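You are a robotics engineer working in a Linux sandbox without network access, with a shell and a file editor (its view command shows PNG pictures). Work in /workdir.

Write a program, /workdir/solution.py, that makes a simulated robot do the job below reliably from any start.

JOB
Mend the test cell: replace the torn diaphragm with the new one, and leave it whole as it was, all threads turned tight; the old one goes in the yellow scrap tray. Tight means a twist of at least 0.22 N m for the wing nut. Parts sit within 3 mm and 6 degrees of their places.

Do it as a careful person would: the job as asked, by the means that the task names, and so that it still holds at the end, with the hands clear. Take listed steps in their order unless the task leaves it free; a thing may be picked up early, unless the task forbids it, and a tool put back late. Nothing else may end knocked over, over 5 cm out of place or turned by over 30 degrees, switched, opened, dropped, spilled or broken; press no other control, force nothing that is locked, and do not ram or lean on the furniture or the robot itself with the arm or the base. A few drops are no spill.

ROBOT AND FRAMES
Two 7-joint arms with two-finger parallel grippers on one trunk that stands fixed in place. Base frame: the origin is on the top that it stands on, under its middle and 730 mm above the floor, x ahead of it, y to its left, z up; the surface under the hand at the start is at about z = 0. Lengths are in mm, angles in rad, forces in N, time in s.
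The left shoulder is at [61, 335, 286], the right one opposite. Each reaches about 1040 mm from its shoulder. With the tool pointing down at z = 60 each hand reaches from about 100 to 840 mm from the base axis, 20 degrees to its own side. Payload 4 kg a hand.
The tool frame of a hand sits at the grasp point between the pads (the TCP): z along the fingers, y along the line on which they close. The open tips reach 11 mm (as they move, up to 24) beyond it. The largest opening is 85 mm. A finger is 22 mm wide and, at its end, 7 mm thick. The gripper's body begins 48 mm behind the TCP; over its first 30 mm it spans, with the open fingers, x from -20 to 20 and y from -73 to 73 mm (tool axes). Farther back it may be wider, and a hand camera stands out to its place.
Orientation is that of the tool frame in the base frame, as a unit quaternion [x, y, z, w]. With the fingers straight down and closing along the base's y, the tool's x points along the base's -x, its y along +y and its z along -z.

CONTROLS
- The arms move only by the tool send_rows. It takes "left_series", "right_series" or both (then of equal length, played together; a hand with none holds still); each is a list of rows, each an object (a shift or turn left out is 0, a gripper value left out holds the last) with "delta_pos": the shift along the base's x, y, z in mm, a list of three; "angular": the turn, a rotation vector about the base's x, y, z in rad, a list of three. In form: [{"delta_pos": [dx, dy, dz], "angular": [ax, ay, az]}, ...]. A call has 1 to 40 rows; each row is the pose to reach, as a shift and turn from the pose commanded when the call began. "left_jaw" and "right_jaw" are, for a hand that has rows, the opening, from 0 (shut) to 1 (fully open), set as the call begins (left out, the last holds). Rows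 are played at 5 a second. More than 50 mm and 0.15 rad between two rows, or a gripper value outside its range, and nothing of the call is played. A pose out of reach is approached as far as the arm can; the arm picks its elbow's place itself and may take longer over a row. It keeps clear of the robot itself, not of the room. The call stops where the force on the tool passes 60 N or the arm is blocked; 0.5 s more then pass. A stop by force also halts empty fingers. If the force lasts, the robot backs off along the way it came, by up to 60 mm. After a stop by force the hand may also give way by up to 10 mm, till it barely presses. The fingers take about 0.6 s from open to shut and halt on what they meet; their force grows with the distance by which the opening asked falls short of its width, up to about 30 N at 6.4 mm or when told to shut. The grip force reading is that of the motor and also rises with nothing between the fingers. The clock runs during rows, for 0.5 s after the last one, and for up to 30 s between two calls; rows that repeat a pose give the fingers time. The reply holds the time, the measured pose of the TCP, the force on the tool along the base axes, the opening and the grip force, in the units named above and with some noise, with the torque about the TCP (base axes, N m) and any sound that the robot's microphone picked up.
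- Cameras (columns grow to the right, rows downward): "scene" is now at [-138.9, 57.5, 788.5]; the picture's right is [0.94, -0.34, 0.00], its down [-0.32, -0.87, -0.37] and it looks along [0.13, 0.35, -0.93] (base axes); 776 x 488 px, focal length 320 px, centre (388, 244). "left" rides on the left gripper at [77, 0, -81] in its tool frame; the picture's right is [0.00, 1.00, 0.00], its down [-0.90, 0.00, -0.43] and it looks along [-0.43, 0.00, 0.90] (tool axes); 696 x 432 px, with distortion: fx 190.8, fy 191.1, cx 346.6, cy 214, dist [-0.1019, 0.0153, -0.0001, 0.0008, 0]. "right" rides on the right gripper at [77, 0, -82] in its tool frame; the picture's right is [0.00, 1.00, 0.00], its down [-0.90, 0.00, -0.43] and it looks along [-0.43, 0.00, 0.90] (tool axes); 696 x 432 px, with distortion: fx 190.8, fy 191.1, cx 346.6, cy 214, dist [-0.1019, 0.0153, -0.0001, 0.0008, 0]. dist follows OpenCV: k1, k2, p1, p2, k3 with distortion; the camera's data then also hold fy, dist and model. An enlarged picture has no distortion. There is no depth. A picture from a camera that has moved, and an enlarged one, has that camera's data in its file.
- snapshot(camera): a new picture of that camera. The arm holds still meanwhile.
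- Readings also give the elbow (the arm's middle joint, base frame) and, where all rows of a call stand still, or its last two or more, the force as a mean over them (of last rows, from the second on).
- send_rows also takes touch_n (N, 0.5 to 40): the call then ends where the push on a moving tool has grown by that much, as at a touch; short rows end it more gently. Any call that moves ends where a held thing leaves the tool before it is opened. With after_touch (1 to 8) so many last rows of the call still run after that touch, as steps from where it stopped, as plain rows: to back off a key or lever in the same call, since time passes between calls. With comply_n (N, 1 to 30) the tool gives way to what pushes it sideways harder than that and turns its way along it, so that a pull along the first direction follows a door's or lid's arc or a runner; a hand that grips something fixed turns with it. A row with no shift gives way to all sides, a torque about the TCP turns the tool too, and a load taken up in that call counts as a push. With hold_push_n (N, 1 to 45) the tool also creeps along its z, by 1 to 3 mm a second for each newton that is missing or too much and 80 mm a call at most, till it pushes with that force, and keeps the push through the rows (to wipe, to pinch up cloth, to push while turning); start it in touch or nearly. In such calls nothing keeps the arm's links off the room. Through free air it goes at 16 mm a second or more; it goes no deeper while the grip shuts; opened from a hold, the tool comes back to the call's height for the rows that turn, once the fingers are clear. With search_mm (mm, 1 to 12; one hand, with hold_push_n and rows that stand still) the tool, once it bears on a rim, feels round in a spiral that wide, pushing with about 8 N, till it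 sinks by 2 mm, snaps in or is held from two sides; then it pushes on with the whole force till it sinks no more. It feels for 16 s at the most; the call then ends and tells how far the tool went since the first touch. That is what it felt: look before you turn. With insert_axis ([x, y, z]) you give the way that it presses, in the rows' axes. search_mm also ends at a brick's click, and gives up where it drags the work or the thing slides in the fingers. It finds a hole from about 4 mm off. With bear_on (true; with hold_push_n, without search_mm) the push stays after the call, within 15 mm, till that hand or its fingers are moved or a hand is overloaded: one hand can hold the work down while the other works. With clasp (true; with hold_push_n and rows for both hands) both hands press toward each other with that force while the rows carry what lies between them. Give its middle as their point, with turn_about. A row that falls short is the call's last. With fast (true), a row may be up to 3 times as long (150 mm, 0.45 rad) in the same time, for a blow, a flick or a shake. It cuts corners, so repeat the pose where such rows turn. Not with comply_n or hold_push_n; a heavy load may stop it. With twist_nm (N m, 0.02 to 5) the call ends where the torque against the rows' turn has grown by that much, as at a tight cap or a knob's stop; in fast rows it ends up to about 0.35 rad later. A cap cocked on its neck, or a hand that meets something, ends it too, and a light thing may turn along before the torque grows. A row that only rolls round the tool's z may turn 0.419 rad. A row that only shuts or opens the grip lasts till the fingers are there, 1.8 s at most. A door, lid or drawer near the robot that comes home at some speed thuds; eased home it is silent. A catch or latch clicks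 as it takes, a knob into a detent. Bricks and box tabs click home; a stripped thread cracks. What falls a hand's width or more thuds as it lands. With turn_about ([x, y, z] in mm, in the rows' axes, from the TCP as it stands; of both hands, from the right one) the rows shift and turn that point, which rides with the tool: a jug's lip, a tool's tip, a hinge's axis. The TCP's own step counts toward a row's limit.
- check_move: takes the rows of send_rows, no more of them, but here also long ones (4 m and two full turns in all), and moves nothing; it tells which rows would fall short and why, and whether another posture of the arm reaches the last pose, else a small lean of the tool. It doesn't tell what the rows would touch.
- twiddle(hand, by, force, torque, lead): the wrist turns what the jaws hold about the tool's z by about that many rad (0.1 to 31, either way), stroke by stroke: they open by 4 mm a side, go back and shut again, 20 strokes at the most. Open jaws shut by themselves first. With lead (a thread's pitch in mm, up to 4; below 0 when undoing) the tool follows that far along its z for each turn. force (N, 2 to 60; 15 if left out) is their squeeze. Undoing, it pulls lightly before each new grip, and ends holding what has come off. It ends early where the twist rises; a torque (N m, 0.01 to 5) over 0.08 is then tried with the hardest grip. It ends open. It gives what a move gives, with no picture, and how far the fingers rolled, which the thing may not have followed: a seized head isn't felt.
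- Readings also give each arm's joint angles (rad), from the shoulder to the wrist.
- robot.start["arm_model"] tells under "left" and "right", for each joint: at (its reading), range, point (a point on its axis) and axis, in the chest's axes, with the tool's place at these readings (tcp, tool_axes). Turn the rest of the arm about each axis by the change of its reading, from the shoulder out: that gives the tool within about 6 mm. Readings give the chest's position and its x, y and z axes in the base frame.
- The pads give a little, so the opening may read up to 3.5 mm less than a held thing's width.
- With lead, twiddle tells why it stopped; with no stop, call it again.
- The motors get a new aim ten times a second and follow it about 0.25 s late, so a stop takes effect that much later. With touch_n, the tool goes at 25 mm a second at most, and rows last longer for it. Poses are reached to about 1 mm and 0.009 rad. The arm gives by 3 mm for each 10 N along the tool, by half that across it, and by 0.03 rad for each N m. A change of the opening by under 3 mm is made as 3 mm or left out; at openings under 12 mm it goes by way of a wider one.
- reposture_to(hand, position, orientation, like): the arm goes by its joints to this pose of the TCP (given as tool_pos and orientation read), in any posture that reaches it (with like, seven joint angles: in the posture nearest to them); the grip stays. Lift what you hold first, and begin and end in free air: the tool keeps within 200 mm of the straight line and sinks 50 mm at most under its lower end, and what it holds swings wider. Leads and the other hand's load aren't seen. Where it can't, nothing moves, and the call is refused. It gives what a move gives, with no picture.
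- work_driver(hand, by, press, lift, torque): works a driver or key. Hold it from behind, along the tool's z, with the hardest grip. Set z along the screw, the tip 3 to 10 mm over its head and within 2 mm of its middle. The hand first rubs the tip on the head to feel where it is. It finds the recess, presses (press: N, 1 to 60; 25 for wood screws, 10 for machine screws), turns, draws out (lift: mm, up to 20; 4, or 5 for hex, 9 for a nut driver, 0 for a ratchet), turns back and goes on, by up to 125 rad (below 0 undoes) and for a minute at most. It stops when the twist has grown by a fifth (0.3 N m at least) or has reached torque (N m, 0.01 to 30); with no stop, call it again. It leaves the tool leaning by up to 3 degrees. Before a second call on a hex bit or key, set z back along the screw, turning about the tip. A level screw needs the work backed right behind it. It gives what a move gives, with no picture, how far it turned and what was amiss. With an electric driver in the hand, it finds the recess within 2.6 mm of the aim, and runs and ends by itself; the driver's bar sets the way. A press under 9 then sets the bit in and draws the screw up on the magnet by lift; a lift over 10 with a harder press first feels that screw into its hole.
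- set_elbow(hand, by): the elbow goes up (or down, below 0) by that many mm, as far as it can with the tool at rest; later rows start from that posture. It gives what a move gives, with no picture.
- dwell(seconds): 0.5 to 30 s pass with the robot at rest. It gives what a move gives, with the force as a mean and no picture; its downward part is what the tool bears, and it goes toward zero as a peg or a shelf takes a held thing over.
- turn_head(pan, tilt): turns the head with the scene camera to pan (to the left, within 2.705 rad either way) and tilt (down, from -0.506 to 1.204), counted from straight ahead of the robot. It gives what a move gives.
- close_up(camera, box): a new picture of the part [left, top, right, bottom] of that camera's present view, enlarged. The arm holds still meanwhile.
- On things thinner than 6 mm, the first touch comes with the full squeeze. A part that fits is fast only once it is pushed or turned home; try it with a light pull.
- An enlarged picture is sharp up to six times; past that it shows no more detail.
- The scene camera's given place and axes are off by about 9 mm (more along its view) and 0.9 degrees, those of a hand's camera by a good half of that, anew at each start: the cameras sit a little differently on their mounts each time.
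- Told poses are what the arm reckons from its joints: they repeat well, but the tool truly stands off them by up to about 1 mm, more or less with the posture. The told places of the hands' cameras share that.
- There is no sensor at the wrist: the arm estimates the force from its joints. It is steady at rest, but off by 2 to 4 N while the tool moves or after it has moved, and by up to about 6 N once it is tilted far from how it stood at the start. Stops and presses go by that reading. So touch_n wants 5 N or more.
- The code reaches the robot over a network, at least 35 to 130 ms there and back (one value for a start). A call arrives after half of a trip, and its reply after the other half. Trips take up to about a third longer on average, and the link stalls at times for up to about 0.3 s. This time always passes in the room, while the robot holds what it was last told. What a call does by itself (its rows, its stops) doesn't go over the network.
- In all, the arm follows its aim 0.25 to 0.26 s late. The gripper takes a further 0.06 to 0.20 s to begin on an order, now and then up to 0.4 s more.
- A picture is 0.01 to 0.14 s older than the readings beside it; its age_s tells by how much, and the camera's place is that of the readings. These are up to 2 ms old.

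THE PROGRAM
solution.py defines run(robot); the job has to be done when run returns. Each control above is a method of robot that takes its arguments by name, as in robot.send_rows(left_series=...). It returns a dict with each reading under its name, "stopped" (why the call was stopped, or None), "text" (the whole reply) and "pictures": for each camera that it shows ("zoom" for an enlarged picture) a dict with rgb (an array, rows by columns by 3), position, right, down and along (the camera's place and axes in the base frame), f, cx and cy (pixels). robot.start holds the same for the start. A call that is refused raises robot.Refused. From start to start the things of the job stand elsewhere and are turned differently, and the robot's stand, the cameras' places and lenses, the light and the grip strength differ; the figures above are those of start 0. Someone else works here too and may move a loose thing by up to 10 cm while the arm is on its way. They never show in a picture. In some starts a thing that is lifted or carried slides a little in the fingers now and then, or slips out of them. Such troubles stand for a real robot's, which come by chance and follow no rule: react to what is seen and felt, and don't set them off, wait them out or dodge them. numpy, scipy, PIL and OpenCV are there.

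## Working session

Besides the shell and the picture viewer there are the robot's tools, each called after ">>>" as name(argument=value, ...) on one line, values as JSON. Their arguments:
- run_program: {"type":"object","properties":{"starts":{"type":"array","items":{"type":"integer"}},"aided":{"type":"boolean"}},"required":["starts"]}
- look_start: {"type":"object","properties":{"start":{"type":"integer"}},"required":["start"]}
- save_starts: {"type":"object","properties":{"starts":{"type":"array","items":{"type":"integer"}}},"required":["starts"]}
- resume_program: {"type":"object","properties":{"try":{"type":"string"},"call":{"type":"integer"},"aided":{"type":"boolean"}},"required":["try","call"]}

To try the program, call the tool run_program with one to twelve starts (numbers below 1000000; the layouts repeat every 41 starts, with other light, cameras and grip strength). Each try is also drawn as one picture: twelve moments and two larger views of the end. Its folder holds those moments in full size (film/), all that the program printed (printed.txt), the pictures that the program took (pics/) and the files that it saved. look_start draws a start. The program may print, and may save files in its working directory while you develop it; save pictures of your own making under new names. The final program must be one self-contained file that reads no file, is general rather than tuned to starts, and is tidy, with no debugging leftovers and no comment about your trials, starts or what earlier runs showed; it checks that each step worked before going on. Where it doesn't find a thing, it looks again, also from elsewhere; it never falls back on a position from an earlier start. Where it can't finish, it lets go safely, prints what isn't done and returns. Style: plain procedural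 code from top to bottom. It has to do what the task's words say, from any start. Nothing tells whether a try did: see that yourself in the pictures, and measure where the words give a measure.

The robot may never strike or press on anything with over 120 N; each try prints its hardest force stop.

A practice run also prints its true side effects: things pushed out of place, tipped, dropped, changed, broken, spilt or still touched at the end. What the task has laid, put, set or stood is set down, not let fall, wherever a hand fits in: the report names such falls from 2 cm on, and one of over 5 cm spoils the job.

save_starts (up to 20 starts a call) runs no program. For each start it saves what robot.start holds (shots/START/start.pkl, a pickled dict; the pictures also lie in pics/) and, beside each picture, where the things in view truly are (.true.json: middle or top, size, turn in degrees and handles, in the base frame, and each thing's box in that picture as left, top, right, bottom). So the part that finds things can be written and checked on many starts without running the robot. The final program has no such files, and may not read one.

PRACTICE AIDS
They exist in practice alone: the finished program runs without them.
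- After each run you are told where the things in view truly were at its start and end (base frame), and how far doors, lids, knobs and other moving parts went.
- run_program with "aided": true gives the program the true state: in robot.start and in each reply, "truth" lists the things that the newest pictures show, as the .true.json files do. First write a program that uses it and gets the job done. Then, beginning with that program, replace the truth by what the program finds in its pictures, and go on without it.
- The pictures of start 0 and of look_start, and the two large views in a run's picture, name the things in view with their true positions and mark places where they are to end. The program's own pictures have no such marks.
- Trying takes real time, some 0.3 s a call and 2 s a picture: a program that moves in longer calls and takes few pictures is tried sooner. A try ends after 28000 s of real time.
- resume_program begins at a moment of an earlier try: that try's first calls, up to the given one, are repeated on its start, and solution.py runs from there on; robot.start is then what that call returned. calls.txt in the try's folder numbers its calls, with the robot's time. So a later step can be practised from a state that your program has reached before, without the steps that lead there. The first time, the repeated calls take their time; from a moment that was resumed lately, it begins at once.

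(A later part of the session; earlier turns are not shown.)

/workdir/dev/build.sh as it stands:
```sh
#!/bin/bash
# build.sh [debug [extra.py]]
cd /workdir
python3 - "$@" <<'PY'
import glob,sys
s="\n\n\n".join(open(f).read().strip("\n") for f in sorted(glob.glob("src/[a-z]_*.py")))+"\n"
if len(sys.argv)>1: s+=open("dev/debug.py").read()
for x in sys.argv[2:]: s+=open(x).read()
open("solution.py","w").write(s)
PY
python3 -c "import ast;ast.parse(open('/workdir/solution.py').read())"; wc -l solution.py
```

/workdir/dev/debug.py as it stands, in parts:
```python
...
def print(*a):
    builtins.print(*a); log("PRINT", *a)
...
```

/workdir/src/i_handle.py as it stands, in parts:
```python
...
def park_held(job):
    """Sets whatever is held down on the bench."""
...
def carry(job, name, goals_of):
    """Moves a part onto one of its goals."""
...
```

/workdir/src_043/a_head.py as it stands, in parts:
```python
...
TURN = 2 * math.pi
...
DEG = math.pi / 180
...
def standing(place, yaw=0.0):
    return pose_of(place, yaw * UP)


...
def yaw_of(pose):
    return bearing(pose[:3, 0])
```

```bash
cd /workdir; python3 - <<'PY'
import json,numpy as np,cv2
for n in (286,511,517,527,532,537,544):
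    p=f'runs/046_start275/pics/{n}_zoom.json'; j=json.load(open(p)); h,w=cv2.imread(p[:-4]+'png').shape[:2]
    R=np.array([j['right'],j['down'],j['along']]).T; e=np.array(j['position'])
    ray=R@np.array([(w/2-j['cx'])/j['f'],(h/2-j['cy'])/j['f'],1]); hh=19 if n<535 else 72
    print(n,(e+ray*(hh-e[2])/ray[2]).round(), 'az',np.degrees(np.arctan2(R[1,0],R[0,0]))+90, e.round())
PY
sed -n 480,490p runs/047_start275/calls.txt; ls runs/047_start275/s04*
```

```text
286 [-56. 162.  19.] az 75.39117914555462 [-43. 233. 221.]
511 [-56. 163.  19.] az 74.86298567056916 [-44. 234. 222.]
517 [-110.   93.   19.] az 68.99868755540572 [-53. 186. 322.]
527 [-114.   95.   19.] az 120.29561446374478 [-156.  154.  220.]
532 [-111.   90.   19.] az 120.10590225665575 [-155.  154.  122.]
537 [147. 188.  72.] az -89.7994655905504 [157.  76. 220.]
544 [150. 151.  72.] az -89.75935914100666 [156.  75. 220.]
480 677.5 s send_rows
481 678.9 s send_rows
482 679.6 s send_rows
483 679.7 s close_up
484 680.1 s check_move
485 680.2 s check_move
486 682.0 s send_rows
487 682.0 s close_up
488 683.5 s send_rows
489 684.5 s send_rows
490 686.1 s send_rows
runs/047_start275/s0401_carry.pkl
runs/047_start275/s0421_carry.pkl
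runs/047_start275/s0442_carry.pkl
runs/047_start275/s0462_carry.pkl
runs/047_start275/s0483_carry.pkl
```

```bash
cd /workdir; cat >> dev/harness.py <<'PY'
def shove(job, x, y, yaw):
    goal = {"pose": standing((x, y, 0), yaw * DEG), "entry": 0, "slack": 12, "leeway": 1.0, "period": TURN}
    def spot(job, name): return [goal]
    thing = job["things"]["cover"]
    log("######## SHOVE", x, y, yaw)
    try:
        carry(job, "cover", spot); thing.pop("awkward", None)
        log("######## SEAT")
        carry(job, "cover", seat)
        print("SEATED from", x, y, yaw, "heading %.0f" % (yaw_of(thing["pose"]) / DEG), "reparked", len(thing.pop("awkward", [])))
    except Trouble as t:
        print("TROUBLE", x, y, yaw, t); park_held(job)
PY
python3 dev/res.py 047_start275 483 483 "shove(job,-110,88,75); shove(job,-120,110,75); shove(job,-90,85,60); shove(job,-100,230,75)"
```

```text
1980 solution.py
```

>>> resume_program(try="047_start275", call=483, aided=true)

```text
start 275: the program ran to its end; ended at 813 s after 360 calls; force stops 0; side effects: none; picture: runs/048_start275/film.png
truly, at the start (base frame, mm): new diaphragm middle [31.0, 178.0, 10.0], turned 30.0 degrees; clamp ring middle [156.0, 156.0, 46.0], turned -135.0 degrees; cell cover middle [156.0, 156.0, 72.0], turned -135.0 degrees; wing nut middle [204.0, 204.0, 75.0], turned -135.0 degrees; wing nut middle [107.0, 107.0, 75.0], turned -135.0 degrees; yellow scrap tray top [322.0, 279.0, 4.0], turned -135.0 degrees; leaflet middle [367.0, 38.0, 133.0], turned -128.0 degrees; air hose middle [388.0, 586.0, 3.0]; hose plug middle [440.0, 669.0, 8.0], turned 122.0 degrees; hose plug middle [471.0, 638.0, 8.0], turned -19.0 degrees; hose plug middle [511.0, 598.0, 8.0],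 turned 103.0 degrees; air hose middle [459.0, 516.0, 3.0]; hose plug middle [542.0, 567.0, 8.0], turned -32.0 degrees; scrap tray middle [322.0, 279.0, 14.0], turned -135.0 degrees
truly, at the end (base frame, mm): clamp ring middle [156.0, 156.0, 46.0], turned -136.0 degrees; piston middle [156.0, 155.0, 52.0], turned -135.0 degrees; spring middle [156.0, 155.0, 60.0], turned -135.0 degrees; spring cap middle [156.0, 155.0, 78.0], turned -134.0 degrees; cell cover middle [-121.0, 111.0, 19.0], turned -105.0 degrees; wing nut middle [145.0, 46.0, 14.0], turned -45.0 degrees; wing nut middle [242.0, 318.0, 14.0], turned -15.0 degrees; torn diaphragm middle [323.0, 278.0, 14.0], turned -151.0 degrees; yellow scrap tray top [322.0, 279.0, 4.0], turned -135.0 degrees; cable grommet middle [-265.0, -20.0, 15.0], turned -127.0 degrees; stud cap middle [-219.0, -66.0, 12.0], turned -125.0 degrees; stud cap middle [-172.0, -113.0, 12.0], turned -133.0 degrees; square bung middle [-315.0, -67.0, 9.0], turned -136.0 degrees; blanking plug middle [-266.0, -113.0, 12.0], turned -138.0 degrees; square bung middle [-220.0, -161.0, 9.0], turned -125.0 degrees; hose plug middle [440.0, 669.0, 8.0], turned 122.0 degrees
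TROUBLE -110 88 75 there is no room to stand the cover anew
CRASH, see log
```

```bash
cd /workdir; ls runs | tail -5; ls runs/048_start275; tail -60 runs/048_start275/log.txt | cut -c1-300
```

```text
047_start44
047_start46
047_start77
047_start83
048_start275
calls.txt
film
film.png
log.txt
maps.pkl
pics
printed.txt
s0483_carry.pkl
s0833_carry.pkl
s0843_carry.pkl
solution.py
v0556_locate.pkl
v0561_note_grip.pkl
v0565_measure_sag.pkl
v0572_locate.pkl
v0638_locate.pkl
v0643_note_grip.pkl
v0647_measure_sag.pkl
v0654_locate.pkl
v0717_locate.pkl
v0722_note_grip.pkl
v0726_measure_sag.pkl
v0733_locate.pkl
v0815_locate.pkl
v0820_note_grip.pkl
v0836_measure_sag.pkl
v0843_locate.pkl
    #832 CHK 29 [191.48 337.63 138.12] az106 lean0 right hand would fall short: row 27, 28 (row 27: the arm would meet the other arm; short by 5.0 mm and 0.0 rad; another posture of the arm reaches the last pose)
    #833 CHK 37 [191.37 338.   138.12] az-74 lean0 right hand would fall short: row 22, 29, 34, 35, 36 (row 22: the arm would meet the other arm; short by 8.0 mm and 0.07 rad; another posture of the arm reaches the last pose)
 < bring ['cover', 'parking'] #833 False  checks 5 cpu 1.8
 ######## SHOVE -120 110 75
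 > carry ['cover', 'spot'] #833
  > bring ['cover', 'spot'] #833
     #835 send11 t804 [-120.2  109.7  138.5] az120.5 F [0.5, 1.0, -2.3] Tz -0.06 o 43.5 e576 j3 -1.04 j7 -0.51  
   > lower_onto [] #835
      #836 TRUTH stud cap [-172.0, -113.0, 12.0] yaw -133.0 tilt 0
    < measure_sag [] #836 False cover in hand [ 0.04 -0.   40.  ] err [ 0.57 -0.09 -0.5 ] yaw 74.9 true -104.0 tilt 0/0.3 checks 0 cpu 0.1
    < measure_twist [] #836 0.015  checks 0 cpu 1.1
      #837 send2 t806 [-120.6  109.4   59.2] az120.3 F [1.2, 0.5, -2.5] Tz 0.08 o 43.5 e542 j3 -0.92 j7 -0.59  
      #838 send2 t807 [-119.3  110.6   53.7] az119.7 F [-0.5, -0.7, -2.1] Tz -0.06 o 43.5 e540 j3 -0.91 j7 -0.61 {'touch_n': 12} 
      #839 send2 t808 [-119.7  109.8   46.1] az119.6 F [0.8, -0.7, -2.8] Tz 0.04 o 43.5 e535 j3 -0.90 j7 -0.61 {'touch_n': 12} 
      #840 send9 t810 [-119.8  109.7   40.4] az119.6 F [1.1, 0.2, -3.2] Tz 0.02 o 43.5 e530 j3 -0.91 j7 -0.63 {'touch_n': 6} stopped in row 7 (right hand): the force on the tool changed by as much as was asked; the commanded pose now lies on the row's line, as far along as the tool got
   < lower_onto [] #840 True off goal [ 0.14 -0.34  0.4 ] checks 0 cpu 1.2
  < bring ['cover', 'spot'] #840 [-120.  110.    0.]  checks 1 cpu 1.3
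  > release ['cover'] #840
     #841 send3 t811 [-119.8  109.8   40.4] az119.6 F [0.8, 0.4, -0.6] Tz 0.12 o 65.5 e530 j3 -0.90 j7 -0.63  
     #842 send3 t813 [-120.3  109.3  136.6] az119.6 F [0.1, 0.0, 0.2] Tz 0.01 o 65.5 e576 j3 -1.03 j7 -0.52  
      #843 TRUTH cell cover [-121.0, 111.0, 19.0] yaw -105.0 tilt 0
   < locate ['cover'] #843 0.521 q [0.52, 0.45, 0.23] at [-119.98  109.24    0.  ] err [ 1.02 -1.76  0.  ] yaw 74.8 true -105.0 tilt 0/0.0 checks 0 cpu 0.9
  < release ['cover'] #843 True  checks 0 cpu 0.9
 < carry ['cover', 'spot'] #843 False  checks 1 cpu 2.2
 ######## SEAT
 > carry ['cover', 'seat'] #843
  > pick ['cover', 'seat'] #843
 Traceback (most recent call last):
  File "solution.py", line 1896, in run
    try: _run(_Robot(robot))
         ~~~~^^^^^^^^^^^^^^^
  File "solution.py", line 1978, in _run
    exec(code, globals(), dict(job=job))
    ~~~~^^^^^^^^^^^^^^^^^^^^^^^^^^^^^^^^
  File "<string>", line 1, in <module>
  File "solution.py", line 1963, in shove
    carry(job, "cover", seat)
    ~~~~~^^^^^^^^^^^^^^^^^^^^
  File "solution.py", line 1878, in g
    try: r = f(job, *a, **k)
             ~^^^^^^^^^^^^^^
  File "solution.py", line 1507, in carry
    if job["held"] or pick(job, name, goals_of):
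                      ~~~~^^^^^^^^^^^^^^^^^^^^^
  File "solution.py", line 1878, in g
    try: r = f(job, *a, **k)
             ~^^^^^^^^^^^^^^
  File "solution.py", line 1405, in pick
    stance, makeshift = come_over(job, name, goals_of)
                        ~~~~~~~~~^^^^^^^^^^^^^^^^^^^^^
  File "solution.py", line 1345, in come_over
    plan = plan_fetching(job, name, goals_of)
  File "solution.py", line 1151, in plan_fetching
    thing, goals = job["things"][name], goals_of(job, name)
                                        ~~~~~~~~^^^^^^^^^^^
  File "solution.py", line 1226, in seat
    offset = np.median([job["things"][other]["first seen"] for other in STACK], 0) - pose[:3, 3]
                        ~~~~~~~~~~~~~~~~~~~~^^^^^^^^^^^^^^
KeyError: 'first seen'
```

```bash
cd /workdir; wc -l src/*; diff -r src src_043; cat dev/res.py
```

```text
   77 src/a_head.py
   97 src/b_shapes.py
   81 src/c_parts.py
  202 src/d_vision.py
  157 src/e_scene.py
  225 src/f_arm.py
  142 src/g_survey.py
  251 src/h_plan.py
  276 src/i_handle.py
  170 src/j_nuts.py
   87 src/k_job.py
 1765 total
diff -r src/h_plan.py src_043/h_plan.py
118,119c118,119
<     place, yaw, period = goal["pose"][:3, 3], yaw_of(goal["pose"]), goal.get("period", TURN / 2)
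<     aligned = azimuths(job, place, yaw - yaw_of(level), period) if name == "cover" or by_the_tips(job, name) else []
---
>     place, yaw = goal["pose"][:3, 3], yaw_of(goal["pose"])
>     aligned = azimuths(job, place, yaw - yaw_of(level), TURN / 2) if name == "cover" or by_the_tips(job, name) else []
237,240c237,238
<     """A part's seat as a goal, drawn toward where the hand saw the parts as it took them out.
< 
<     The cover is to go on the way round that it came off, unless that has proved out of reach."""
<     pose, period = seat_of(job, name), TURN / 2 if "awkward" in job["things"][name] else TURN
---
>     """A part's seat as a goal, drawn toward where the hand saw the parts as it took them out."""
>     pose = seat_of(job, name)
242,243c240
<     return [{"pose": shifted(pose, offset * (0.6, 0.6, 0)), "entry": PARTS[name]["entry"], "slack": SNUG,
<              "period": period}]
---
>     return [{"pose": shifted(pose, offset * (0.6, 0.6, 0)), "entry": PARTS[name]["entry"], "slack": SNUG}]
diff -r src/i_handle.py src_043/i_handle.py
62,63c62,63
<     """Poses for a lost part, the way round that it was, at what a view shows of unknown things on bare ground."""
<     places, yaw = job["places"], yaw_of(job["things"][name]["pose"])
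---
>     """Poses for a lost part at what a view shows on ground that was bare, the known things left out."""
>     places = job["places"]
68,69c68
<     return [standing(pose[:3, 3], yaw + wrap(yaw_of(pose) - yaw, TURN / 2))
<             for pose in blobs(view, places, shown, PARTS[name]["solids"])]
---
>     return blobs(view, places, shown, PARTS[name]["solids"])
# res.py [rundir statecall resumecall "statements using job"]...  -> builds solution.py that resumes; the case is chosen by the time
import sys,glob,pickle,base64,zlib,subprocess
a=sys.argv[1:]; cases=[]
for d,n,c,code in zip(a[::4],a[1::4],a[2::4],a[3::4]):
    job=pickle.load(open(glob.glob(f'/workdir/runs/{d}/s{int(n):04d}_*.pkl')[0],'rb')); m=pickle.load(open(f'/workdir/runs/{d}/maps.pkl','rb'))
    m['lens']=dict(m['lens'],slopes={},rgb=m['lens']['rgb']*0); job.update(m)
    t=[float(l.split()[1]) for l in open(f'/workdir/runs/{d}/calls.txt') if l.split()[0]==c][0]
    cases.append((t,int(c),code,base64.b85encode(zlib.compress(pickle.dumps(job),9)).decode()))
open('/tmp/extra.py','w').write(open('/workdir/dev/harness.py').read()+f'''
import base64, zlib
_CASES = {cases!r}
def _run(robot):
    t, n, code, b = min(_CASES, key=lambda c: abs(c[0] - robot.start["time"]))
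    job = pickle.loads(zlib.decompress(base64.b85decode(b)))
    for k, th in job["things"].items():
        if k in PARTS: job["things"][k] = dict(PARTS[k], pose=th["pose"])
    job["robot"] = robot; job["readings"].update({{k: v for k, v in robot.start.items()}}); _S["job"] = job; _S["n"] = n
    pickle.dump({{k: job[k] for k in ("lens", "places", "ground", "bare", "lots")}}, open("maps.pkl", "wb"))
    try:
        exec(code, globals(), dict(job=job))
    except Trouble as t: print("TROUBLE", t)
    clear_away(job)
''')
subprocess.run(['/workdir/dev/build.sh','debug','/tmp/extra.py'])
```

```bash
cd /workdir; cat src/h_plan.py; cat dev/harness.py
```

```text
# ---------------------------------------------------------------- planning

LEANS = np.array([0, 8, -8, 15, -15, 22, -22, 30, -30]) * DEG
STEEP_LEANS = np.array([45, -42, 36, -35, 28, -28]) * DEG
STEEPEST = 42 * DEG
ASKEW = 1 * DEG
TOPPLED = 45 * DEG
PAD = 18.0
SNUG = 2.5
LEEWAY = 3.5


def top_of(thing):
    return apply(thing["pose"], corners_of(thing["solids"]))[:, 2].max()


def hover(job, name, stance):
    """The stance raised so that the part, if it is held, passes over everything else."""
    tallest = max(top_of(thing) for other, thing in job["things"].items() if other != name)
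    hang = PARTS[name]["grip"] + 30 * abs(stance[4])
    return at_height(stance, max(tallest + 13 + hang, stance[2] + 35))


def on_cell(job, place):
    x, y, _ = apply(inverse(job["things"]["cell"]["pose"]), place[:3])
    return bool(abs(x) < 84 and abs(y) < 37)


def skyline(job, name, margin=4.0):
    """Maps of how high things stand, a part itself left out: one without what belongs to the cell, one with it."""
    maps = [job["ground"].copy(), job["ground"].copy()]
    for other, thing in job["things"].items():
        for solid in thing["solids"] if other != name else []:
            heights = footprint(job["places"], [solid], thing["pose"]) * top_of(dict(thing, solids=[solid]))
            for each in maps[on_cell(job, thing["pose"][:3, 3]):]:
                np.maximum(each, heights, out=each, casting="unsafe")
    return [cv2.dilate(each, disc(margin)) for each in maps]


def fallen_pose(job, name, pose):
    """Where a part that has dropped from a pose likely stands: on its seat if it was over it, else on what is below."""
    place = seat_of(job, name)[:3, 3]
    if apart(place, pose[:3, 3]) > 10:
        heights = skyline(dict(job, ground=0 * job["ground"]), name, 1)[1]
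        place = np.r_[pose[:2, 3], pick_up(heights, on_map(job["places"], [[pose[:3, 3]]]))[0]]
    return standing(place, yaw_of(pose))


def passable(job, maps, points, stances, grace=0.0):
    """Whether points of the tool frame stay over the maps' heights on a way, and the wrist in reach but for a grace."""
    shoulder = job["bases"][job["hand"]] + SHOULDER * UP
    for stance in between(job, stances, 25, 0.25)[::-1]:
        tool = tool_at(stance)
        wrist, palm = apply(tool, [-WRIST * UP, -0.5 * WRIST * UP])
        if (apart(wrist, shoulder) < 232 - grace or np.linalg.norm(wrist - shoulder) > 712 + grace
                or any(apart(palm, base) < 120 - grace for base in job["bases"].values())):
            return False
        placed = apply(tool, points)
        heights = pick_up(maps[not on_cell(job, stance)], on_map(job["places"], placed)[None])[0]
        if (placed[:, 2] + 1 < heights).any():
            return False
    return True


def azimuths(job, place, first, step):
    """The azimuths whole steps from a first one that suit the wrist at a place, the easiest first."""
    easy = easy_azimuth(job, place)
    turns = wrap(first + step * np.arange(round(TURN / step)) - easy)
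    return [easy + turn for turn in sorted(turns, key=abs) if abs(turn) < 135 * DEG]


def widest_grip(name):
    """The figures for taking a part at its widest along its x axis, as one that lies on its side has to be taken."""
    corners = corners_of(PARTS[name]["solids"])
    half = corners[:, 0].max()
    return {"grip": corners[corners[:, 0] > half - 0.1, 2].mean() + PAD, "opening": 2 * half + 17, "width": 2 * half}


def by_the_tips(job, name):
    return name in NUTS and job["things"][name]["width"] > PARTS[name]["width"]


def grip_azimuths(job, name):
    pose = job["things"][name]["pose"]
    if name in NUTS:
        first, step = yaw_of(pose) + QUARTER * by_the_tips(job, name), TURN / 2
    elif math.sin(tilt_of(pose)) > 0.5:
        first, step = bearing(pose[:3, 2]), TURN / 2
    else:
        first, step = yaw_of(job["things"]["cell"]["pose"]), 15 * DEG
    return azimuths(job, pose[:3, 3], first, step)


def grip_stance(job, name, azimuth, lean):
    """The stance that takes a part where it is, with the finger tips over what it rests on."""
    thing = job["things"][name]
    pads = apply(thing["pose"], (thing["grip"] - PAD) * UP)
    pads[2] = max(pads[2], apply(thing["pose"], corners_of(thing["solids"]))[:, 2].min() + 7) + 9 * abs(math.sin(lean))
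    return np.r_[pads - PAD * (math.sin(lean) * heading(azimuth) - math.cos(lean) * UP), azimuth, lean]


def load_points(job, name, held):
    """Points on the hand and on a part that it holds at a pose, in the tool frame."""
    thing = job["things"][name]
    return np.r_[hand_points(thing["opening"]), apply(held, part_points(thing["solids"]))]


def placing_stance(held, points, place, azimuth):
    """The stance that stands a held part at a place, as upright as the hand can lean, with no point lower."""
    stance = np.r_[0, 0, 0, azimuth, np.clip(math.atan2(held[0, 2], -held[2, 2]), -STEEPEST, STEEPEST)]
    stance[:3] = place - (tool_at(stance) @ held)[:3, 3]
    depth = place[2] - apply(tool_at(stance), points)[:, 2].min()
    return at_height(stance, stance[2] + depth) if depth > 1 else stance


def placing_azimuths(job, name, level, goal):
    """The azimuths at which a part may be set on a goal, given its pose while the hand stands at azimuth nought."""
    place, yaw, period = goal["pose"][:3, 3], yaw_of(goal["pose"]), goal.get("period", TURN / 2)
    aligned = azimuths(job, place, yaw - yaw_of(level), period) if name == "cover" or by_the_tips(job, name) else []
    return goal.get("azimuths") or aligned + ([] if name == "cover" else azimuths(job, place, yaw, 15 * DEG))


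def plan_placing(job, name, maps, held, start, goals):
    """The first of the goals that a held part can be brought to from a stance, and the stance that stands it there."""
    points, checks = load_points(job, name, held), 0
    level = tool_at(placing_stance(held, points, UP, 0)) @ held
    for goal in goals:
        misses = 0
        for azimuth in placing_azimuths(job, name, level, goal):
            end = placing_stance(held, points, goal["pose"][:3, 3], azimuth)
            way = [hover(job, name, start), hover(job, name, end), end]
            if passable(job, maps, points, way):
                if reachable(job, way, goal.get("leeway", LEEWAY)):
                    return goal, end
                checks, misses = checks + 1, misses + 1
                if checks > 60:
                    return None
                if misses > 3 and len(goals) > 1:
                    break
    return None


def plan_taking(job, name, goals, leans):
    """The stance that takes a part so that it can be brought to one of the goals, that goal, and the stance there."""
    pose, points = job["things"][name]["pose"], hand_points(job["things"][name]["opening"])
    margins = (skyline(job, name), LEEWAY, 0.0), (skyline(job, name, 1), 1.0, 6.0)
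    for lean in leans if goals else []:
        dead_ends = 0
        for (maps, leeway, grace), azimuth in itertools.product(margins, grip_azimuths(job, name)):
            if lean * heading(azimuth) @ pose[:3, 2] > 0.2:
                continue
            stance = grip_stance(job, name, azimuth, lean)
            above = hover(job, name, stance)
            way = [at_height(stance_now(job), max(above[2], stance_now(job)[2])), above, stance]
            if (dead_ends < (6 if name == "cover" else 1) and passable(job, maps, points, way, grace)
                    and reachable(job, way, leeway)):
                plan = plan_placing(job, name, margins[0][0], inverse(tool_at(stance)) @ pose, stance, goals)
                if plan:
                    return stance, *plan
                dead_ends += 1
    return None


def plan_fetching(job, name, goals_of):
    """Chooses how to grip a part; gives the stance, and whether it only serves to stand the part anew on the bench."""
    thing, goals = job["things"][name], goals_of(job, name)
    tilt, hint = tilt_of(thing["pose"]), goals[0].get("lean", 0) if goals else 0
    usual = [0.0] if name in NUTS else sorted(LEANS, key=lambda lean: abs(lean - hint))
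    righting = sorted(np.r_[LEANS, STEEP_LEANS], key=lambda lean: abs(abs(lean) - tilt / 2))
    as_usual, at_widest = tilt < TOPPLED, tilt > TOPPLED and name != "cover"
    if name in NUTS:
        at_widest, as_usual = np.abs(thing["pose"][2, :2]) < 0.5
    for possible, grip, leans, makeshift in ((tilt < ASKEW, PARTS[name], usual, False),
                                             (as_usual, PARTS[name], righting, True),
                                             (at_widest, widest_grip(name), righting, True)):
        if possible:
            thing.update(grip)
            plan = plan_taking(job, name, parking(job, name) if makeshift else goals, leans)
            if plan:
                return plan[0], makeshift
    return None


def room_round(job, taken, points):
    """How far each of some points lies from what a map marks as taken."""
    room = cv2.distanceTransform((taken == 0).astype(np.uint8), cv2.DIST_L2, 5) * MAP_STEP
    return pick_up(room, on_map(job["places"], points))


def parking(job, name):
    """Goals on the bare bench for a part, clear of later parts' lots: its own lot, then near and roomy spots."""
    places, things, lots = job["places"], job["things"], job["lots"]
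    taken = job["ground"] + sum(lots[other]["room"] for other in ORDER[ORDER.index(name) + 1:] if other in lots)
    for other, thing in things.items():
        if other != name and (other == "cell" or not on_cell(job, thing["pose"][:3, 3])):
            berth = {"cell": 2, "tray": 2, "new diaphragm": 14}.get(other, 6)
            taken += cv2.dilate(footprint(places, thing["solids"], thing["pose"]), disc(berth))
    cell = things["cell"]["pose"]
    spots = apply(cell, grid(300, 10 if name == "cover" else 5))
    reach = np.linalg.norm(spots - job["bases"][job["hand"]], axis=1)
    squeeze = np.maximum(110 - room_round(job, job["ground"] > 120, spots[None])[0], 0)
    squeeze += 2 * np.maximum(COLUMN_BERTH - np.linalg.norm(spots - other_column(job), axis=1), 0)
    effort = np.linalg.norm(spots - cell[:3, 3], axis=1) + 3 * (squeeze + np.maximum(np.abs(reach - 472) - 207, 0))
    found = []
    for yaw in yaw_of(cell) + (np.arange(-90, 90, 15) * DEG if name == "cover" else np.zeros(1)):
        points = spots[:, None] + apply(standing((0, 0, 0), yaw), part_points(PARTS[name]["solids"]))
        spare = room_round(job, taken, points).min(1)
        cost = effort - 6 * np.minimum(spare, 18) + 20 * abs(yaw - yaw_of(cell))
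        found += [(cost[i], spots[i], yaw) for i in np.flatnonzero(spare > 5)]
    chosen = []
    for _, spot, yaw in sorted(found, key=lambda entry: entry[0])[:2500]:
        if len(chosen) < 90 and all(apart(spot, at) > 16 or abs(yaw - turn) > 0.4 for at, turn in chosen):
            chosen.append((spot, yaw))
    goals = [{"pose": standing(spot, yaw), "entry": 0, "slack": 12, "leeway": 2 * LEEWAY} for spot, yaw in chosen]
    return [goal for goal in ([lots[name]] if name in lots else []) + goals
            if all(apart(goal["pose"][:3, 3], spot) > 25 for spot in things[name].get("awkward", []))]


def allot_parking(job):
    """Shares the bare bench out among the parts, the most awkward first, each with room for the fingers."""
    things, lots = job["things"], job["lots"]
    for name in ("cover", "clamp ring", *reversed(NUTS), "piston", "spring", "spring cap"):
        parked = {other: dict(things[other], pose=lots[other]["pose"])
                  for other in ORDER[:ORDER.index(name)] if other in lots}
        trial = dict(job, things={other: things[other] for other in ("cell", "tray", "new diaphragm", name)} | parked)
        plan = plan_taking(trial, name, parking(trial, name), [0.0] if name in NUTS else LEANS)
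        if plan:
            goal, stance = plan[1:]
            pose = standing(goal["pose"][:3, 3], stance[3]) if name in NUTS else goal["pose"]
            jaws = [solid for solid in fingers(PARTS[name]["opening"]) if solid["corners"][:, 2].max() > 0]
            room = cv2.dilate(footprint(job["places"], PARTS[name]["solids"], pose), disc(6))
            room |= footprint(job["places"], jaws, tool_at(stance))
            lots[name] = dict(goal, pose=pose, room=room, lean=stance[4], leeway=LEEWAY)


def seat(job, name):
    """A part's seat as a goal, drawn toward where the hand saw the parts as it took them out.

    The cover is to go on the way round that it came off, unless that has proved out of reach."""
    pose, period = seat_of(job, name), TURN / 2 if "awkward" in job["things"][name] else TURN
    offset = np.median([job["things"][other]["first seen"] for other in STACK], 0) - pose[:3, 3]
    return [{"pose": shifted(pose, offset * (0.6, 0.6, 0)), "entry": PARTS[name]["entry"], "slack": SNUG,
             "period": period}]


def in_tray(job, name):
    spots = sorted(grid(2, 1, (13, 0, 0), (0, 8, 0)), key=np.linalg.norm)
    return [{"pose": job["things"]["tray"]["pose"] @ standing(spot + TRAY_FLOOR * UP), "entry": 24, "slack": 12}
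            for spot in spots]



def topple(job, name, take=30, put=42, height=0):
    G = globals(); thing = job["things"][name]; pf, ps = plan_fetching, placing_stance
    log("######## TOPPLE", name, take, put, height)
    def pf2(job, name, goals_of):
        thing.update(PARTS[name]); plan = plan_taking(job, name, parking(job, name), [take * DEG, -take * DEG, 0.])
        return plan and (plan[0], False)
    G["plan_fetching"] = pf2
    try: ok = pick(job, name, parking)
    finally: G["plan_fetching"] = pf
    side = 1 if stance_now(job)[4] < 0.05 else -1
    def ps2(held, points, place, azimuth):
        stance = np.r_[0, 0, 0, azimuth, side * put * DEG]
        stance[:3] = place - (tool_at(stance) @ held)[:3, 3]
        return at_height(stance, stance[2] + place[2] - apply(tool_at(stance), points)[:, 2].min() + height)
    G["placing_stance"] = ps2
    try: goal = bring(job, name, parking)
    finally: G["placing_stance"] = ps
    if goal: release(job, name, goal); thing["lost"] = True
    log("######## RECOVER", name)
def trial(job, name, **k):
    try:
        topple(job, name, **k); carry(job, name, parking); print("RECOVERED", name)
    except Trouble as t:
        print("TROUBLE", name, t); job["held"] = None; send(job, STILL * 3, 85); rise(job, 150)

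def watch(job, tag, count=4, pause=1.5):
    out = []
    for i in range(count):
        r = order(job, "snapshot", camera="scene")
        T = list(r["truth"]); r2 = order(job, "snapshot", camera=job["hand"]); T += r2["truth"]
        c = job["things"]["cell"]["pose"]
        nuts = {("f" if apply(inverse(c), t["centre"])[0] < 0 else "s"): (t["yaw"], t["foot_top_z"]) for t in T if t["name"] == "wing nut"}
        cov = [(t["foot_top_z"], t["centre"][:2], t["yaw"]) for t in T if t["name"] == "cell cover"][:1]
        out.append("t%.0f f%s s%s" % (job["readings"]["time"], nuts.get("f", "?")[0], nuts.get("s", "?")[0]))
        if i < count - 1: order(job, "dwell", seconds=pause)
    print("WATCH", tag, " | ".join(out), nuts, cov)
def wall(job, name, limit=0.8, pried=8.65, steps=40, step=0.1):
    reach_nut(job, name); out = []
    for i in range(steps):
        if stance_now(job)[3] < job["strokes"][name] - QUARTER - 0.1: regrip(job, name, TURN / 2); out.append("regrip")
        turn_nut(job, name, -step)
        out.append("%.0f:%.2f/%.1f" % (stance_now(job)[3] / DEG, reading(job, "ft_torque")[2], reading(job, "opening")))
        if reading(job, "ft_torque")[2] > limit or reading(job, "opening") > pried: break
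    send(job, STILL * 3, ROLL_OPENING)
    print("WALL", name, " ".join(out), "rest %.2f" % reading(job, "ft_torque")[2])
    watch(job, "after " + name)
    leave_stud(job, name)
def undo(job, name, angle):
    reach_nut(job, name)
    while angle > 0.02:
        room = job["strokes"][name] + QUARTER - stance_now(job)[3]
        if room < 0.1: regrip(job, name, -TURN / 2); continue
        turn_nut(job, name, min(room, angle)); angle -= min(room, angle)
    leave_stud(job, name)
F, S = "first wing nut", "second wing nut"
def shove(job, x, y, yaw):
    goal = {"pose": standing((x, y, 0), yaw * DEG), "entry": 0, "slack": 12, "leeway": 1.0, "period": TURN}
    def spot(job, name): return [goal]
    thing = job["things"]["cover"]
    log("######## SHOVE", x, y, yaw)
    try:
        carry(job, "cover", spot); thing.pop("awkward", None)
        log("######## SEAT")
        carry(job, "cover", seat)
        print("SEATED from", x, y, yaw, "heading %.0f" % (yaw_of(thing["pose"]) / DEG), "reparked", len(thing.pop("awkward", [])))
    except Trouble as t:
        print("TROUBLE", x, y, yaw, t); park_held(job)
```

```bash
cd /workdir; cat src/i_handle.py src/k_job.py
```

```text
# ------------------------------------------------------- finding and moving

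LOOSE = [2, 2, 2, 0.15, 0.15, 0.15]
CLOSING_IN = (1.5, 1, 0.6, 0.4, 0.3, 0.25)


def middle_of(job, name):
    thing = job["things"][name]
    corners = corners_of(thing["solids"])
    return apply(thing["pose"], corners[:, 2].max() / 2 * UP), np.linalg.norm(corners[:, :2], axis=1).max()


def neighbours(job, name):
    """The things that may hide some of a part, as (solids, pose)."""
    place = job["things"][name]["pose"][:3, 3]
    return [(thing["solids"], thing["pose"]) for other, thing in job["things"].items()
            if other != name and apart(thing["pose"][:3, 3], place) < 190]


def tumbled(name, place):
    """The poses in which a part may lean or lie on a place."""
    poses = []
    for tilt, yaw in itertools.product(PARTS[name]["tilts"], range(0, 360, 15)):
        pose = standing(place, yaw * DEG) @ pose_of(turn=(tilt * DEG, 0, 0) if tilt > 0 else (0, tilt * DEG, 0))
        corners = apply(pose, corners_of(PARTS[name]["solids"]))
        poses.append(shifted(pose, place - (*corners[:, :2].mean(0), corners[:, 2].min())))
    return poses


def locate(job, name, reach=9.0, fallen=False):
    """Measures a part within reach of where it is thought to be; gives how well it fits, or nought if it is gone."""
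    thing, others, period = job["things"][name], neighbours(job, name), PARTS[name]["period"]
    middle, radius = middle_of(job, name)
    view, coarse = take_view(job, middle, radius + reach + 12), max(0.75, reach / 22)

    def fit(poses, spread):
        rough = search(view, thing["solids"], poses, others, grid(reach, coarse), coarse, count=3, gap=1.5)
        return best_fit(view, thing["solids"], rough, others, spread, (1.35 * coarse, 1, 0.6, 0.4, 0.3, 0.25))

    span, step = (1.2 * reach * DEG, 3 * DEG) if name == "cover" else (period / 2, period / 15)
    turned = [thing["pose"] @ standing((0, 0, 0), yaw) for yaw in (np.arange(-span, span, step) if period else [0.0])]
    if tilt_of(thing["pose"]) > ASKEW:
        pose, quality = fit(turned if name == "spring" else [thing["pose"]], LOOSE)
    else:
        pose, quality = fit(turned, [2, 2, 0, 0, 0, 0.1 * bool(period)])
    if fallen:
        other_pose, other_quality = fit(turned + tumbled(name, thing["pose"][:3, 3]), LOOSE)
        if other_quality > quality + 0.06:
            pose, quality = other_pose, other_quality
    elif pose is not None and on_cell(job, middle) and name not in NUTS:
        other_pose, other_quality = best_fit(view, thing["solids"], [pose], others, LOOSE, CLOSING_IN)
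        if other_quality > quality + 0.1 and tilt_of(other_pose) > 2.5 * ASKEW:
            pose, quality = other_pose, other_quality
    twins = [at[:3, 3] for solids, at in others if solids is thing["solids"]]
    if quality < GOOD_FIT or any(apart(twin, pose[:3, 3]) < 12 for twin in twins):
        return 0.0
    thing["pose"] = pose
    return quality


def strays(job, name, view):
    """Poses for a lost part, the way round that it was, at what a view shows of unknown things on bare ground."""
    places, yaw = job["places"], yaw_of(job["things"][name]["pose"])
    shown = past_the_robot(view, places, columns(job)) & (job["ground"] == 0)
    for other, thing in job["things"].items():
        if other != name:
            shown &= cv2.dilate(footprint(places, thing["solids"], thing["pose"], view["pose"][:3, 3]), disc(4)) == 0
    return [standing(pose[:3, 3], yaw + wrap(yaw_of(pose) - yaw, TURN / 2))
            for pose in blobs(view, places, shown, PARTS[name]["solids"])]


def whereabouts(job, name):
    """Yields the pose that a part was left in, unless it is lost, and then those at which the lookouts show it."""
    thing = job["things"][name]
    if not thing.pop("lost", False):
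        yield thing["pose"]
    last = thing["pose"] if tilt_of(thing["pose"]) < ASKEW else fallen_pose(job, name, thing["pose"])
    for view in lookouts(job, last[:3, 3]):
        seen, near = [], [pose for pose in strays(job, name, view) if apart(pose[:3, 3], last[:3, 3]) < 200]
        for thing["pose"] in [last] + near[:4]:
            seen.append((locate(job, name, 45 if name == "cover" else 30, fallen=True), thing["pose"]))
        thing["pose"] = last
        yield from (pose for quality, pose in sorted(seen, key=lambda pair: -pair[0]) if quality)


def over_cell(job, name):
    """Brings the hand back over the middle of the cell, and the arm into its best posture.

    The hand rolls after, on or before the way, whichever keeps it clear."""
    now, place, ways = stance_now(job), job["things"]["cell"]["pose"][:3, 3], []
    goal = hover(job, name, np.r_[place, easy_azimuth(job, place), now[4] if job["held"] else 0])
    least = goal[2] if job["held"] else goal[2] - PARTS[name]["grip"] + tip_of(0)
    for height in (max(least, now[2]), LOOKOUT):
        start, end = at_height(now, height), at_height(goal, height)
        ways += [[start, corner, end] for corner in (np.r_[end[:3], now[3], end[4]], end, np.r_[start[:3], end[3:]])]
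    ways.sort(key=lambda way: not passable(job, [job["ground"]] * 2, hand_points(85), way))
    way = next((way for way in ways if reachable(job, way)), None)
    if way and all(arrived(job, stance) or glide(job, stance) for stance in way):
        swing_elbow_out(job)


def come_over(job, name, goals_of):
    """Brings the open hand over a part and sees it there; gives the stance that takes it, and if it is a makeshift."""
    thing = job["things"][name]
    if abs(elbow_astray(job)) > ELBOW_PLAY:
        over_cell(job, name)
    for thing["pose"] in itertools.islice(whereabouts(job, name), 10):
        for _ in range(3):
            plan = plan_fetching(job, name, goals_of)
            if plan is None:
                over_cell(job, name)
                plan = plan_fetching(job, name, goals_of)
            if not (plan and travel(job, hover(job, name, plan[0]), thing["opening"]) and locate(job, name)):
                break
            planned, makeshift = plan
            azimuth = min(grip_azimuths(job, name), key=lambda angle: abs(angle - planned[3]))
            stance = grip_stance(job, name, azimuth, planned[4])
            if apart(stance, planned) < 4 and abs(azimuth - planned[3]) < 0.2:
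                return stance, makeshift
    raise Trouble(f"the {name} was not found within reach")


def view_in_hand(job, name):
    middle, radius = middle_of(job, name)
    return take_view(job, middle, min(radius, 40) + 14)


def note_grip(job, name):
    """Notes how a part sits between the jaws that have just shut on it, and how it looks there."""
    thing, tool = job["things"][name], tool_pose(job)
    thing["pose"] = shifted(thing["pose"], -apply(inverse(tool), thing["pose"][:3, 3])[1] * tool[:3, 1])
    view = view_in_hand(job, name)
    points, runs = seen_edges(view, thing["solids"], thing["pose"], neighbours(job, name), 1.0)
    pixels, normals = edges_in_picture(view, thing["pose"], points, runs)
    telling = np.abs((normals * unit(project(view, apply(thing["pose"], points) - UP) - pixels)).sum(1)) > 0.7
    job["held"] = {"name": name, "pose": inverse(tool) @ thing["pose"], "opening": reading(job, "opening"),
                   "edges": (points[telling], runs[telling])}
    if telling.any():
        job["held"]["look"] = edge_profiles(view, thing["pose"], *job["held"]["edges"])


def measure_sag(job, view):
    """Sees how far the held part has slid down in the fingers."""
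    held = job["held"]
    if "look" not in held:
        return
    pose, sags = tool_pose(job) @ held["pose"], np.arange(-2, 14, 0.25)
    likeness = np.array([edge_profiles(view, shifted(pose, -sag * UP), *held["edges"]) @ held["look"] for sag in sags])
    if likeness.max() > max(0.35, likeness[sags < 1.5].max() + 0.2):
        held["pose"] = inverse(tool_pose(job)) @ shifted(pose, -sags[likeness.argmax()] * UP)


def measure_twist(job, view):
    """Sees how far the held cover has turned about its round boss; gives that angle."""
    pose = tool_pose(job) @ job["held"]["pose"]
    turned = [pose @ standing((0, 0, 0), yaw) for yaw in np.arange(-15, 16) * DEG]
    rough = search(view, COVER, turned, [], np.zeros((1, 3)), 1.0, count=3, gap=1.5)
    seen, quality = best_fit(view, COVER, rough, [], [1, 1, 1, 0.01, 0.01, 0.05], CLOSING_IN)
    twist = yaw_of(inverse(pose) @ seen) if quality > GOOD_FIT else 0.0
    if abs(twist) < 0.8 * DEG:
        return 0.0
    job["held"]["pose"] = job["held"]["pose"] @ standing((0, 0, 0), twist)
    return twist


def pick(job, name, goals_of):
    """Takes a part and lifts it clear; tells whether the hand then holds it fit for its goals."""
    thing = job["things"][name]
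    stance, makeshift = come_over(job, name, goals_of)
    thing.setdefault("first seen", thing["pose"][:3, 3])
    if makeshift and tilt_of(thing["pose"]) < ASKEW:
        thing["awkward"] = thing.get("awkward", []) + [thing["pose"][:3, 3]]
    if feel_down(job, stance, (30, 20, 0)) or (makeshift and arrived(job, stance, 6)):
        send(job, STILL * 3, 0)
    if -4.5 < reading(job, "opening") - thing["width"] < 2.5 + 3 * makeshift:
        note_grip(job, name)
    else:
        send(job, STILL * 2, thing["opening"])
        thing["lost"] = True
    rise(job, hover(job, name, stance)[2])
    if makeshift:
        park_held(job)
        if job["held"]:
            raise Trouble(f"there is no room to stand the {name} anew")
    return job["held"] is not None


def lower_onto(job, goal, azimuth):
    """Feels the held part down onto a goal, if need be at spots round it; tells whether it got all the way."""
    held, snug = job["held"], goal["slack"] == SNUG
    rings = ((0, 1), (0.8, 6), (1.7, 8)) if snug else ((0, 1),)
    for shift in [radius * heading(azimuth + i * TURN / count) for radius, count in rings for i in range(count)]:
        view = view_in_hand(job, held["name"])
        measure_sag(job, view)
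        if held["name"] == "cover":
            azimuth -= measure_twist(job, view)
        points = load_points(job, held["name"], held["pose"])
        stance = placing_stance(held["pose"], points, goal["pose"][:3, 3] + shift, azimuth)
        ready = at_height(stance, stance[2] + goal["entry"] + 6)
        if not feel_down(job, ready, (14, 7, 0)):
            return False
        for force, most in ((6, 1.6), (14 if shift.any() else 10, 1.6 if snug else 8)):
            press_down(job, stance[2] - 6, force)
            gap = stance_now(job)[2] - stance[2]
            if not job["held"] or gap < most:
                return job["held"] is not None and (gap > -3 or not snug)
        rise(job, ready[2] + 14)
        if not job["held"]:
            break
    return False


def tray_has_moved(job):
    """Looks once more where the tray stands."""
    before = job["things"]["tray"]["pose"][:3, 3]
    find_by_colour(job, "tray", [take_view(job)], before)
    return apart(job["things"]["tray"]["pose"][:3, 3], before) > 10


def bring(job, name, goals_of):
    """Carries the held part to one of its goals and down onto it, still gripped; gives that goal."""
    goals, stuck = goals_of(job, name), False
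    for _ in range(6):
        if not (job["held"] and goals):
            break
        plan = plan_placing(job, name, skyline(job, name), job["held"]["pose"], stance_now(job), goals)
        if plan is None and stuck:
            break
        stuck = plan is None
        if stuck:
            over_cell(job, name)
            continue
        goal, above = plan[0], hover(job, name, plan[1])
        there = travel(job, above)
        if there and goals_of is in_tray:
            if tray_has_moved(job):
                goals = goals_of(job, name)
                continue
            there = arrived(job, above) or travel(job, above)
        if there and job["held"] and lower_onto(job, goal, above[3]):
            return goal
        rise(job, above[2])
        goals = [other for other in goals if apart(other["pose"][:3, 3], goal["pose"][:3, 3]) > 12]
    return None


def release(job, name, goal):
    """Lets a part go on its goal and draws the hand up; tells whether the part is then seen there, and level."""
    thing, stance = job["things"][name], stance_now(job)
    job["held"] = None
    send(job, STILL * 3, thing["opening"])
    thing["lost"] = tilt_of(thing["pose"]) > TOPPLED
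    thing["pose"] = standing((*thing["pose"][:2, 3], goal["pose"][2, 3]), yaw_of(thing["pose"]))
    rise(job, hover(job, name, stance)[2])
    return (locate(job, name) > 0 and tilt_of(thing["pose"]) < ASKEW
            and apart(thing["pose"][:3, 3], goal["pose"][:3, 3]) < goal["slack"])


def park_held(job):
    """Sets whatever is held down on the bench."""
    if job["held"]:
        name = job["held"]["name"]
        goal = bring(job, name, parking)
        if goal:
            release(job, name, goal)


def carry(job, name, goals_of):
    """Moves a part onto one of its goals."""
    for _ in range(6):
        if job["held"] or pick(job, name, goals_of):
            goal = bring(job, name, goals_of)
            if goal and release(job, name, goal):
                return
            park_held(job)
    raise Trouble(f"the {name} could not be set in place")
# ----------------------------------------------------------------- the job

def open_cell(job):
    job["strokes"] = {name: plan_stroke(job, name) for name in NUTS}
    allot_parking(job)
    for name in NUTS:
        unscrew(job, name)
        carry(job, name, parking)
    for name in STACK:
        carry(job, name, parking)


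def scrap_torn(job):
    things = job["things"]
    for _ in range(3):
        carry(job, "torn diaphragm", in_tray)
        tray_has_moved(job)
        x, y, _ = apply(inverse(things["tray"]["pose"]), things["torn diaphragm"]["pose"][:3, 3])
        if abs(x) < 60 and abs(y) < 50:
            return
    raise Trouble("the torn diaphragm doesn't lie in the tray")


def fit_new(job):
    carry(job, "new diaphragm", seat)


def close_cell(job):
    for name in reversed(STACK):
        carry(job, name, seat)


def fit_nuts(job):
    """Runs one nut just home, so that the cover stays level, and then the other."""
    one, other = reversed(NUTS)
    for name, height in ((one, PARTS[one]["seat"] - 0.3), (other, 0.0)):
        start_thread(job, name)
        run_down(job, name, height)


def tighten_nuts(job):
    """Goes over both nuts till they stay tight.

    Where one works back, the other goes first and takes up the slack, which levels the cover."""
    names = list(reversed(NUTS))
    for _ in range(5):
        for name in names:
            reach_nut(job, name)
            run_down(job, name)
        order(job, "dwell", seconds=8)
        back = {name: view_nut(job, name) for name in reversed(names)}
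        if max(back.values()) < SPRING_BACK:
            return
        names.sort(key=back.get)
    raise Trouble("the wing nuts don't stay tight")


def clear_away(job):
    """Sets down what is still held, lets go and lifts the hand away."""
    park_held(job)
    while job["held"] and stance_now(job)[2] > 25 and not press_down(job, 20, 8):
        pass
    job["held"] = None
    send(job, STILL * 3, reading(job, "opening") + 20)
    rise(job, 220)


def run(robot):
    start = robot.start
    job = {"robot": robot, "readings": dict(start), "hand": "right", "mount": np.eye(4), "things": {},
           "held": None, "lots": {},
           "bases": {hand: np.array([*start["arm_model"][hand]["point"][0][:2], 0.0]) for hand in SIDES}}
    steps = [("find the things", survey), ("open the cell", open_cell),
             ("put the torn diaphragm in the tray", scrap_torn), ("fit the new diaphragm", fit_new),
             ("put the cell together", close_cell), ("put the wing nuts on", fit_nuts),
             ("tighten the wing nuts", tighten_nuts)]
    try:
        while steps:
            steps[0][1](job)
            steps.pop(0)
        print("The test cell is mended and the torn diaphragm lies in the tray.")
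    except (Trouble, robot.Refused) as trouble:
        print(f"Stopped: {trouble}. Not done: {'; '.join(what for what, _ in steps)}.")
    try:
        clear_away(job)
    except (Trouble, robot.Refused) as trouble:
        print(f"The hand could not be cleared away: {trouble}.")
```

```bash
cd /workdir; grep -n -E "####|TROUBLE|< (carry|pick|bring)" runs/048_start275/log.txt | cut -c1-200; cat runs/048_start275/printed.txt | tail -20
```

```text
1: ######## SHOVE -110 88 75
41:   < bring ['cover', 'parking'] #569 [-34.85 175.11   0.  ]  checks 1 cpu 2.6
48:  < pick ['cover', 'spot'] #572 False  checks 71 cpu 6.9
78:   < bring ['cover', 'parking'] #651 [  0.51 182.18   0.  ]  checks 1 cpu 3.0
85:  < pick ['cover', 'spot'] #654 False  checks 65 cpu 8.6
115:   < bring ['cover', 'parking'] #730 [ 14.65 210.46   0.  ]  checks 1 cpu 3.0
122:  < pick ['cover', 'spot'] #733 False  checks 62 cpu 9.0
173:   < bring ['cover', 'parking'] #828 False  checks 5 cpu 1.9
174: PRINT TROUBLE -110 88 75 there is no room to stand the cover anew
182: < bring ['cover', 'parking'] #833 False  checks 5 cpu 1.8
183: ######## SHOVE -120 110 75
196:  < bring ['cover', 'spot'] #840 [-120.  110.    0.]  checks 1 cpu 1.3
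203: < carry ['cover', 'spot'] #843 False  checks 1 cpu 2.2
204: ######## SEAT
TROUBLE -110 88 75 there is no room to stand the cover anew
CRASH, see log
```

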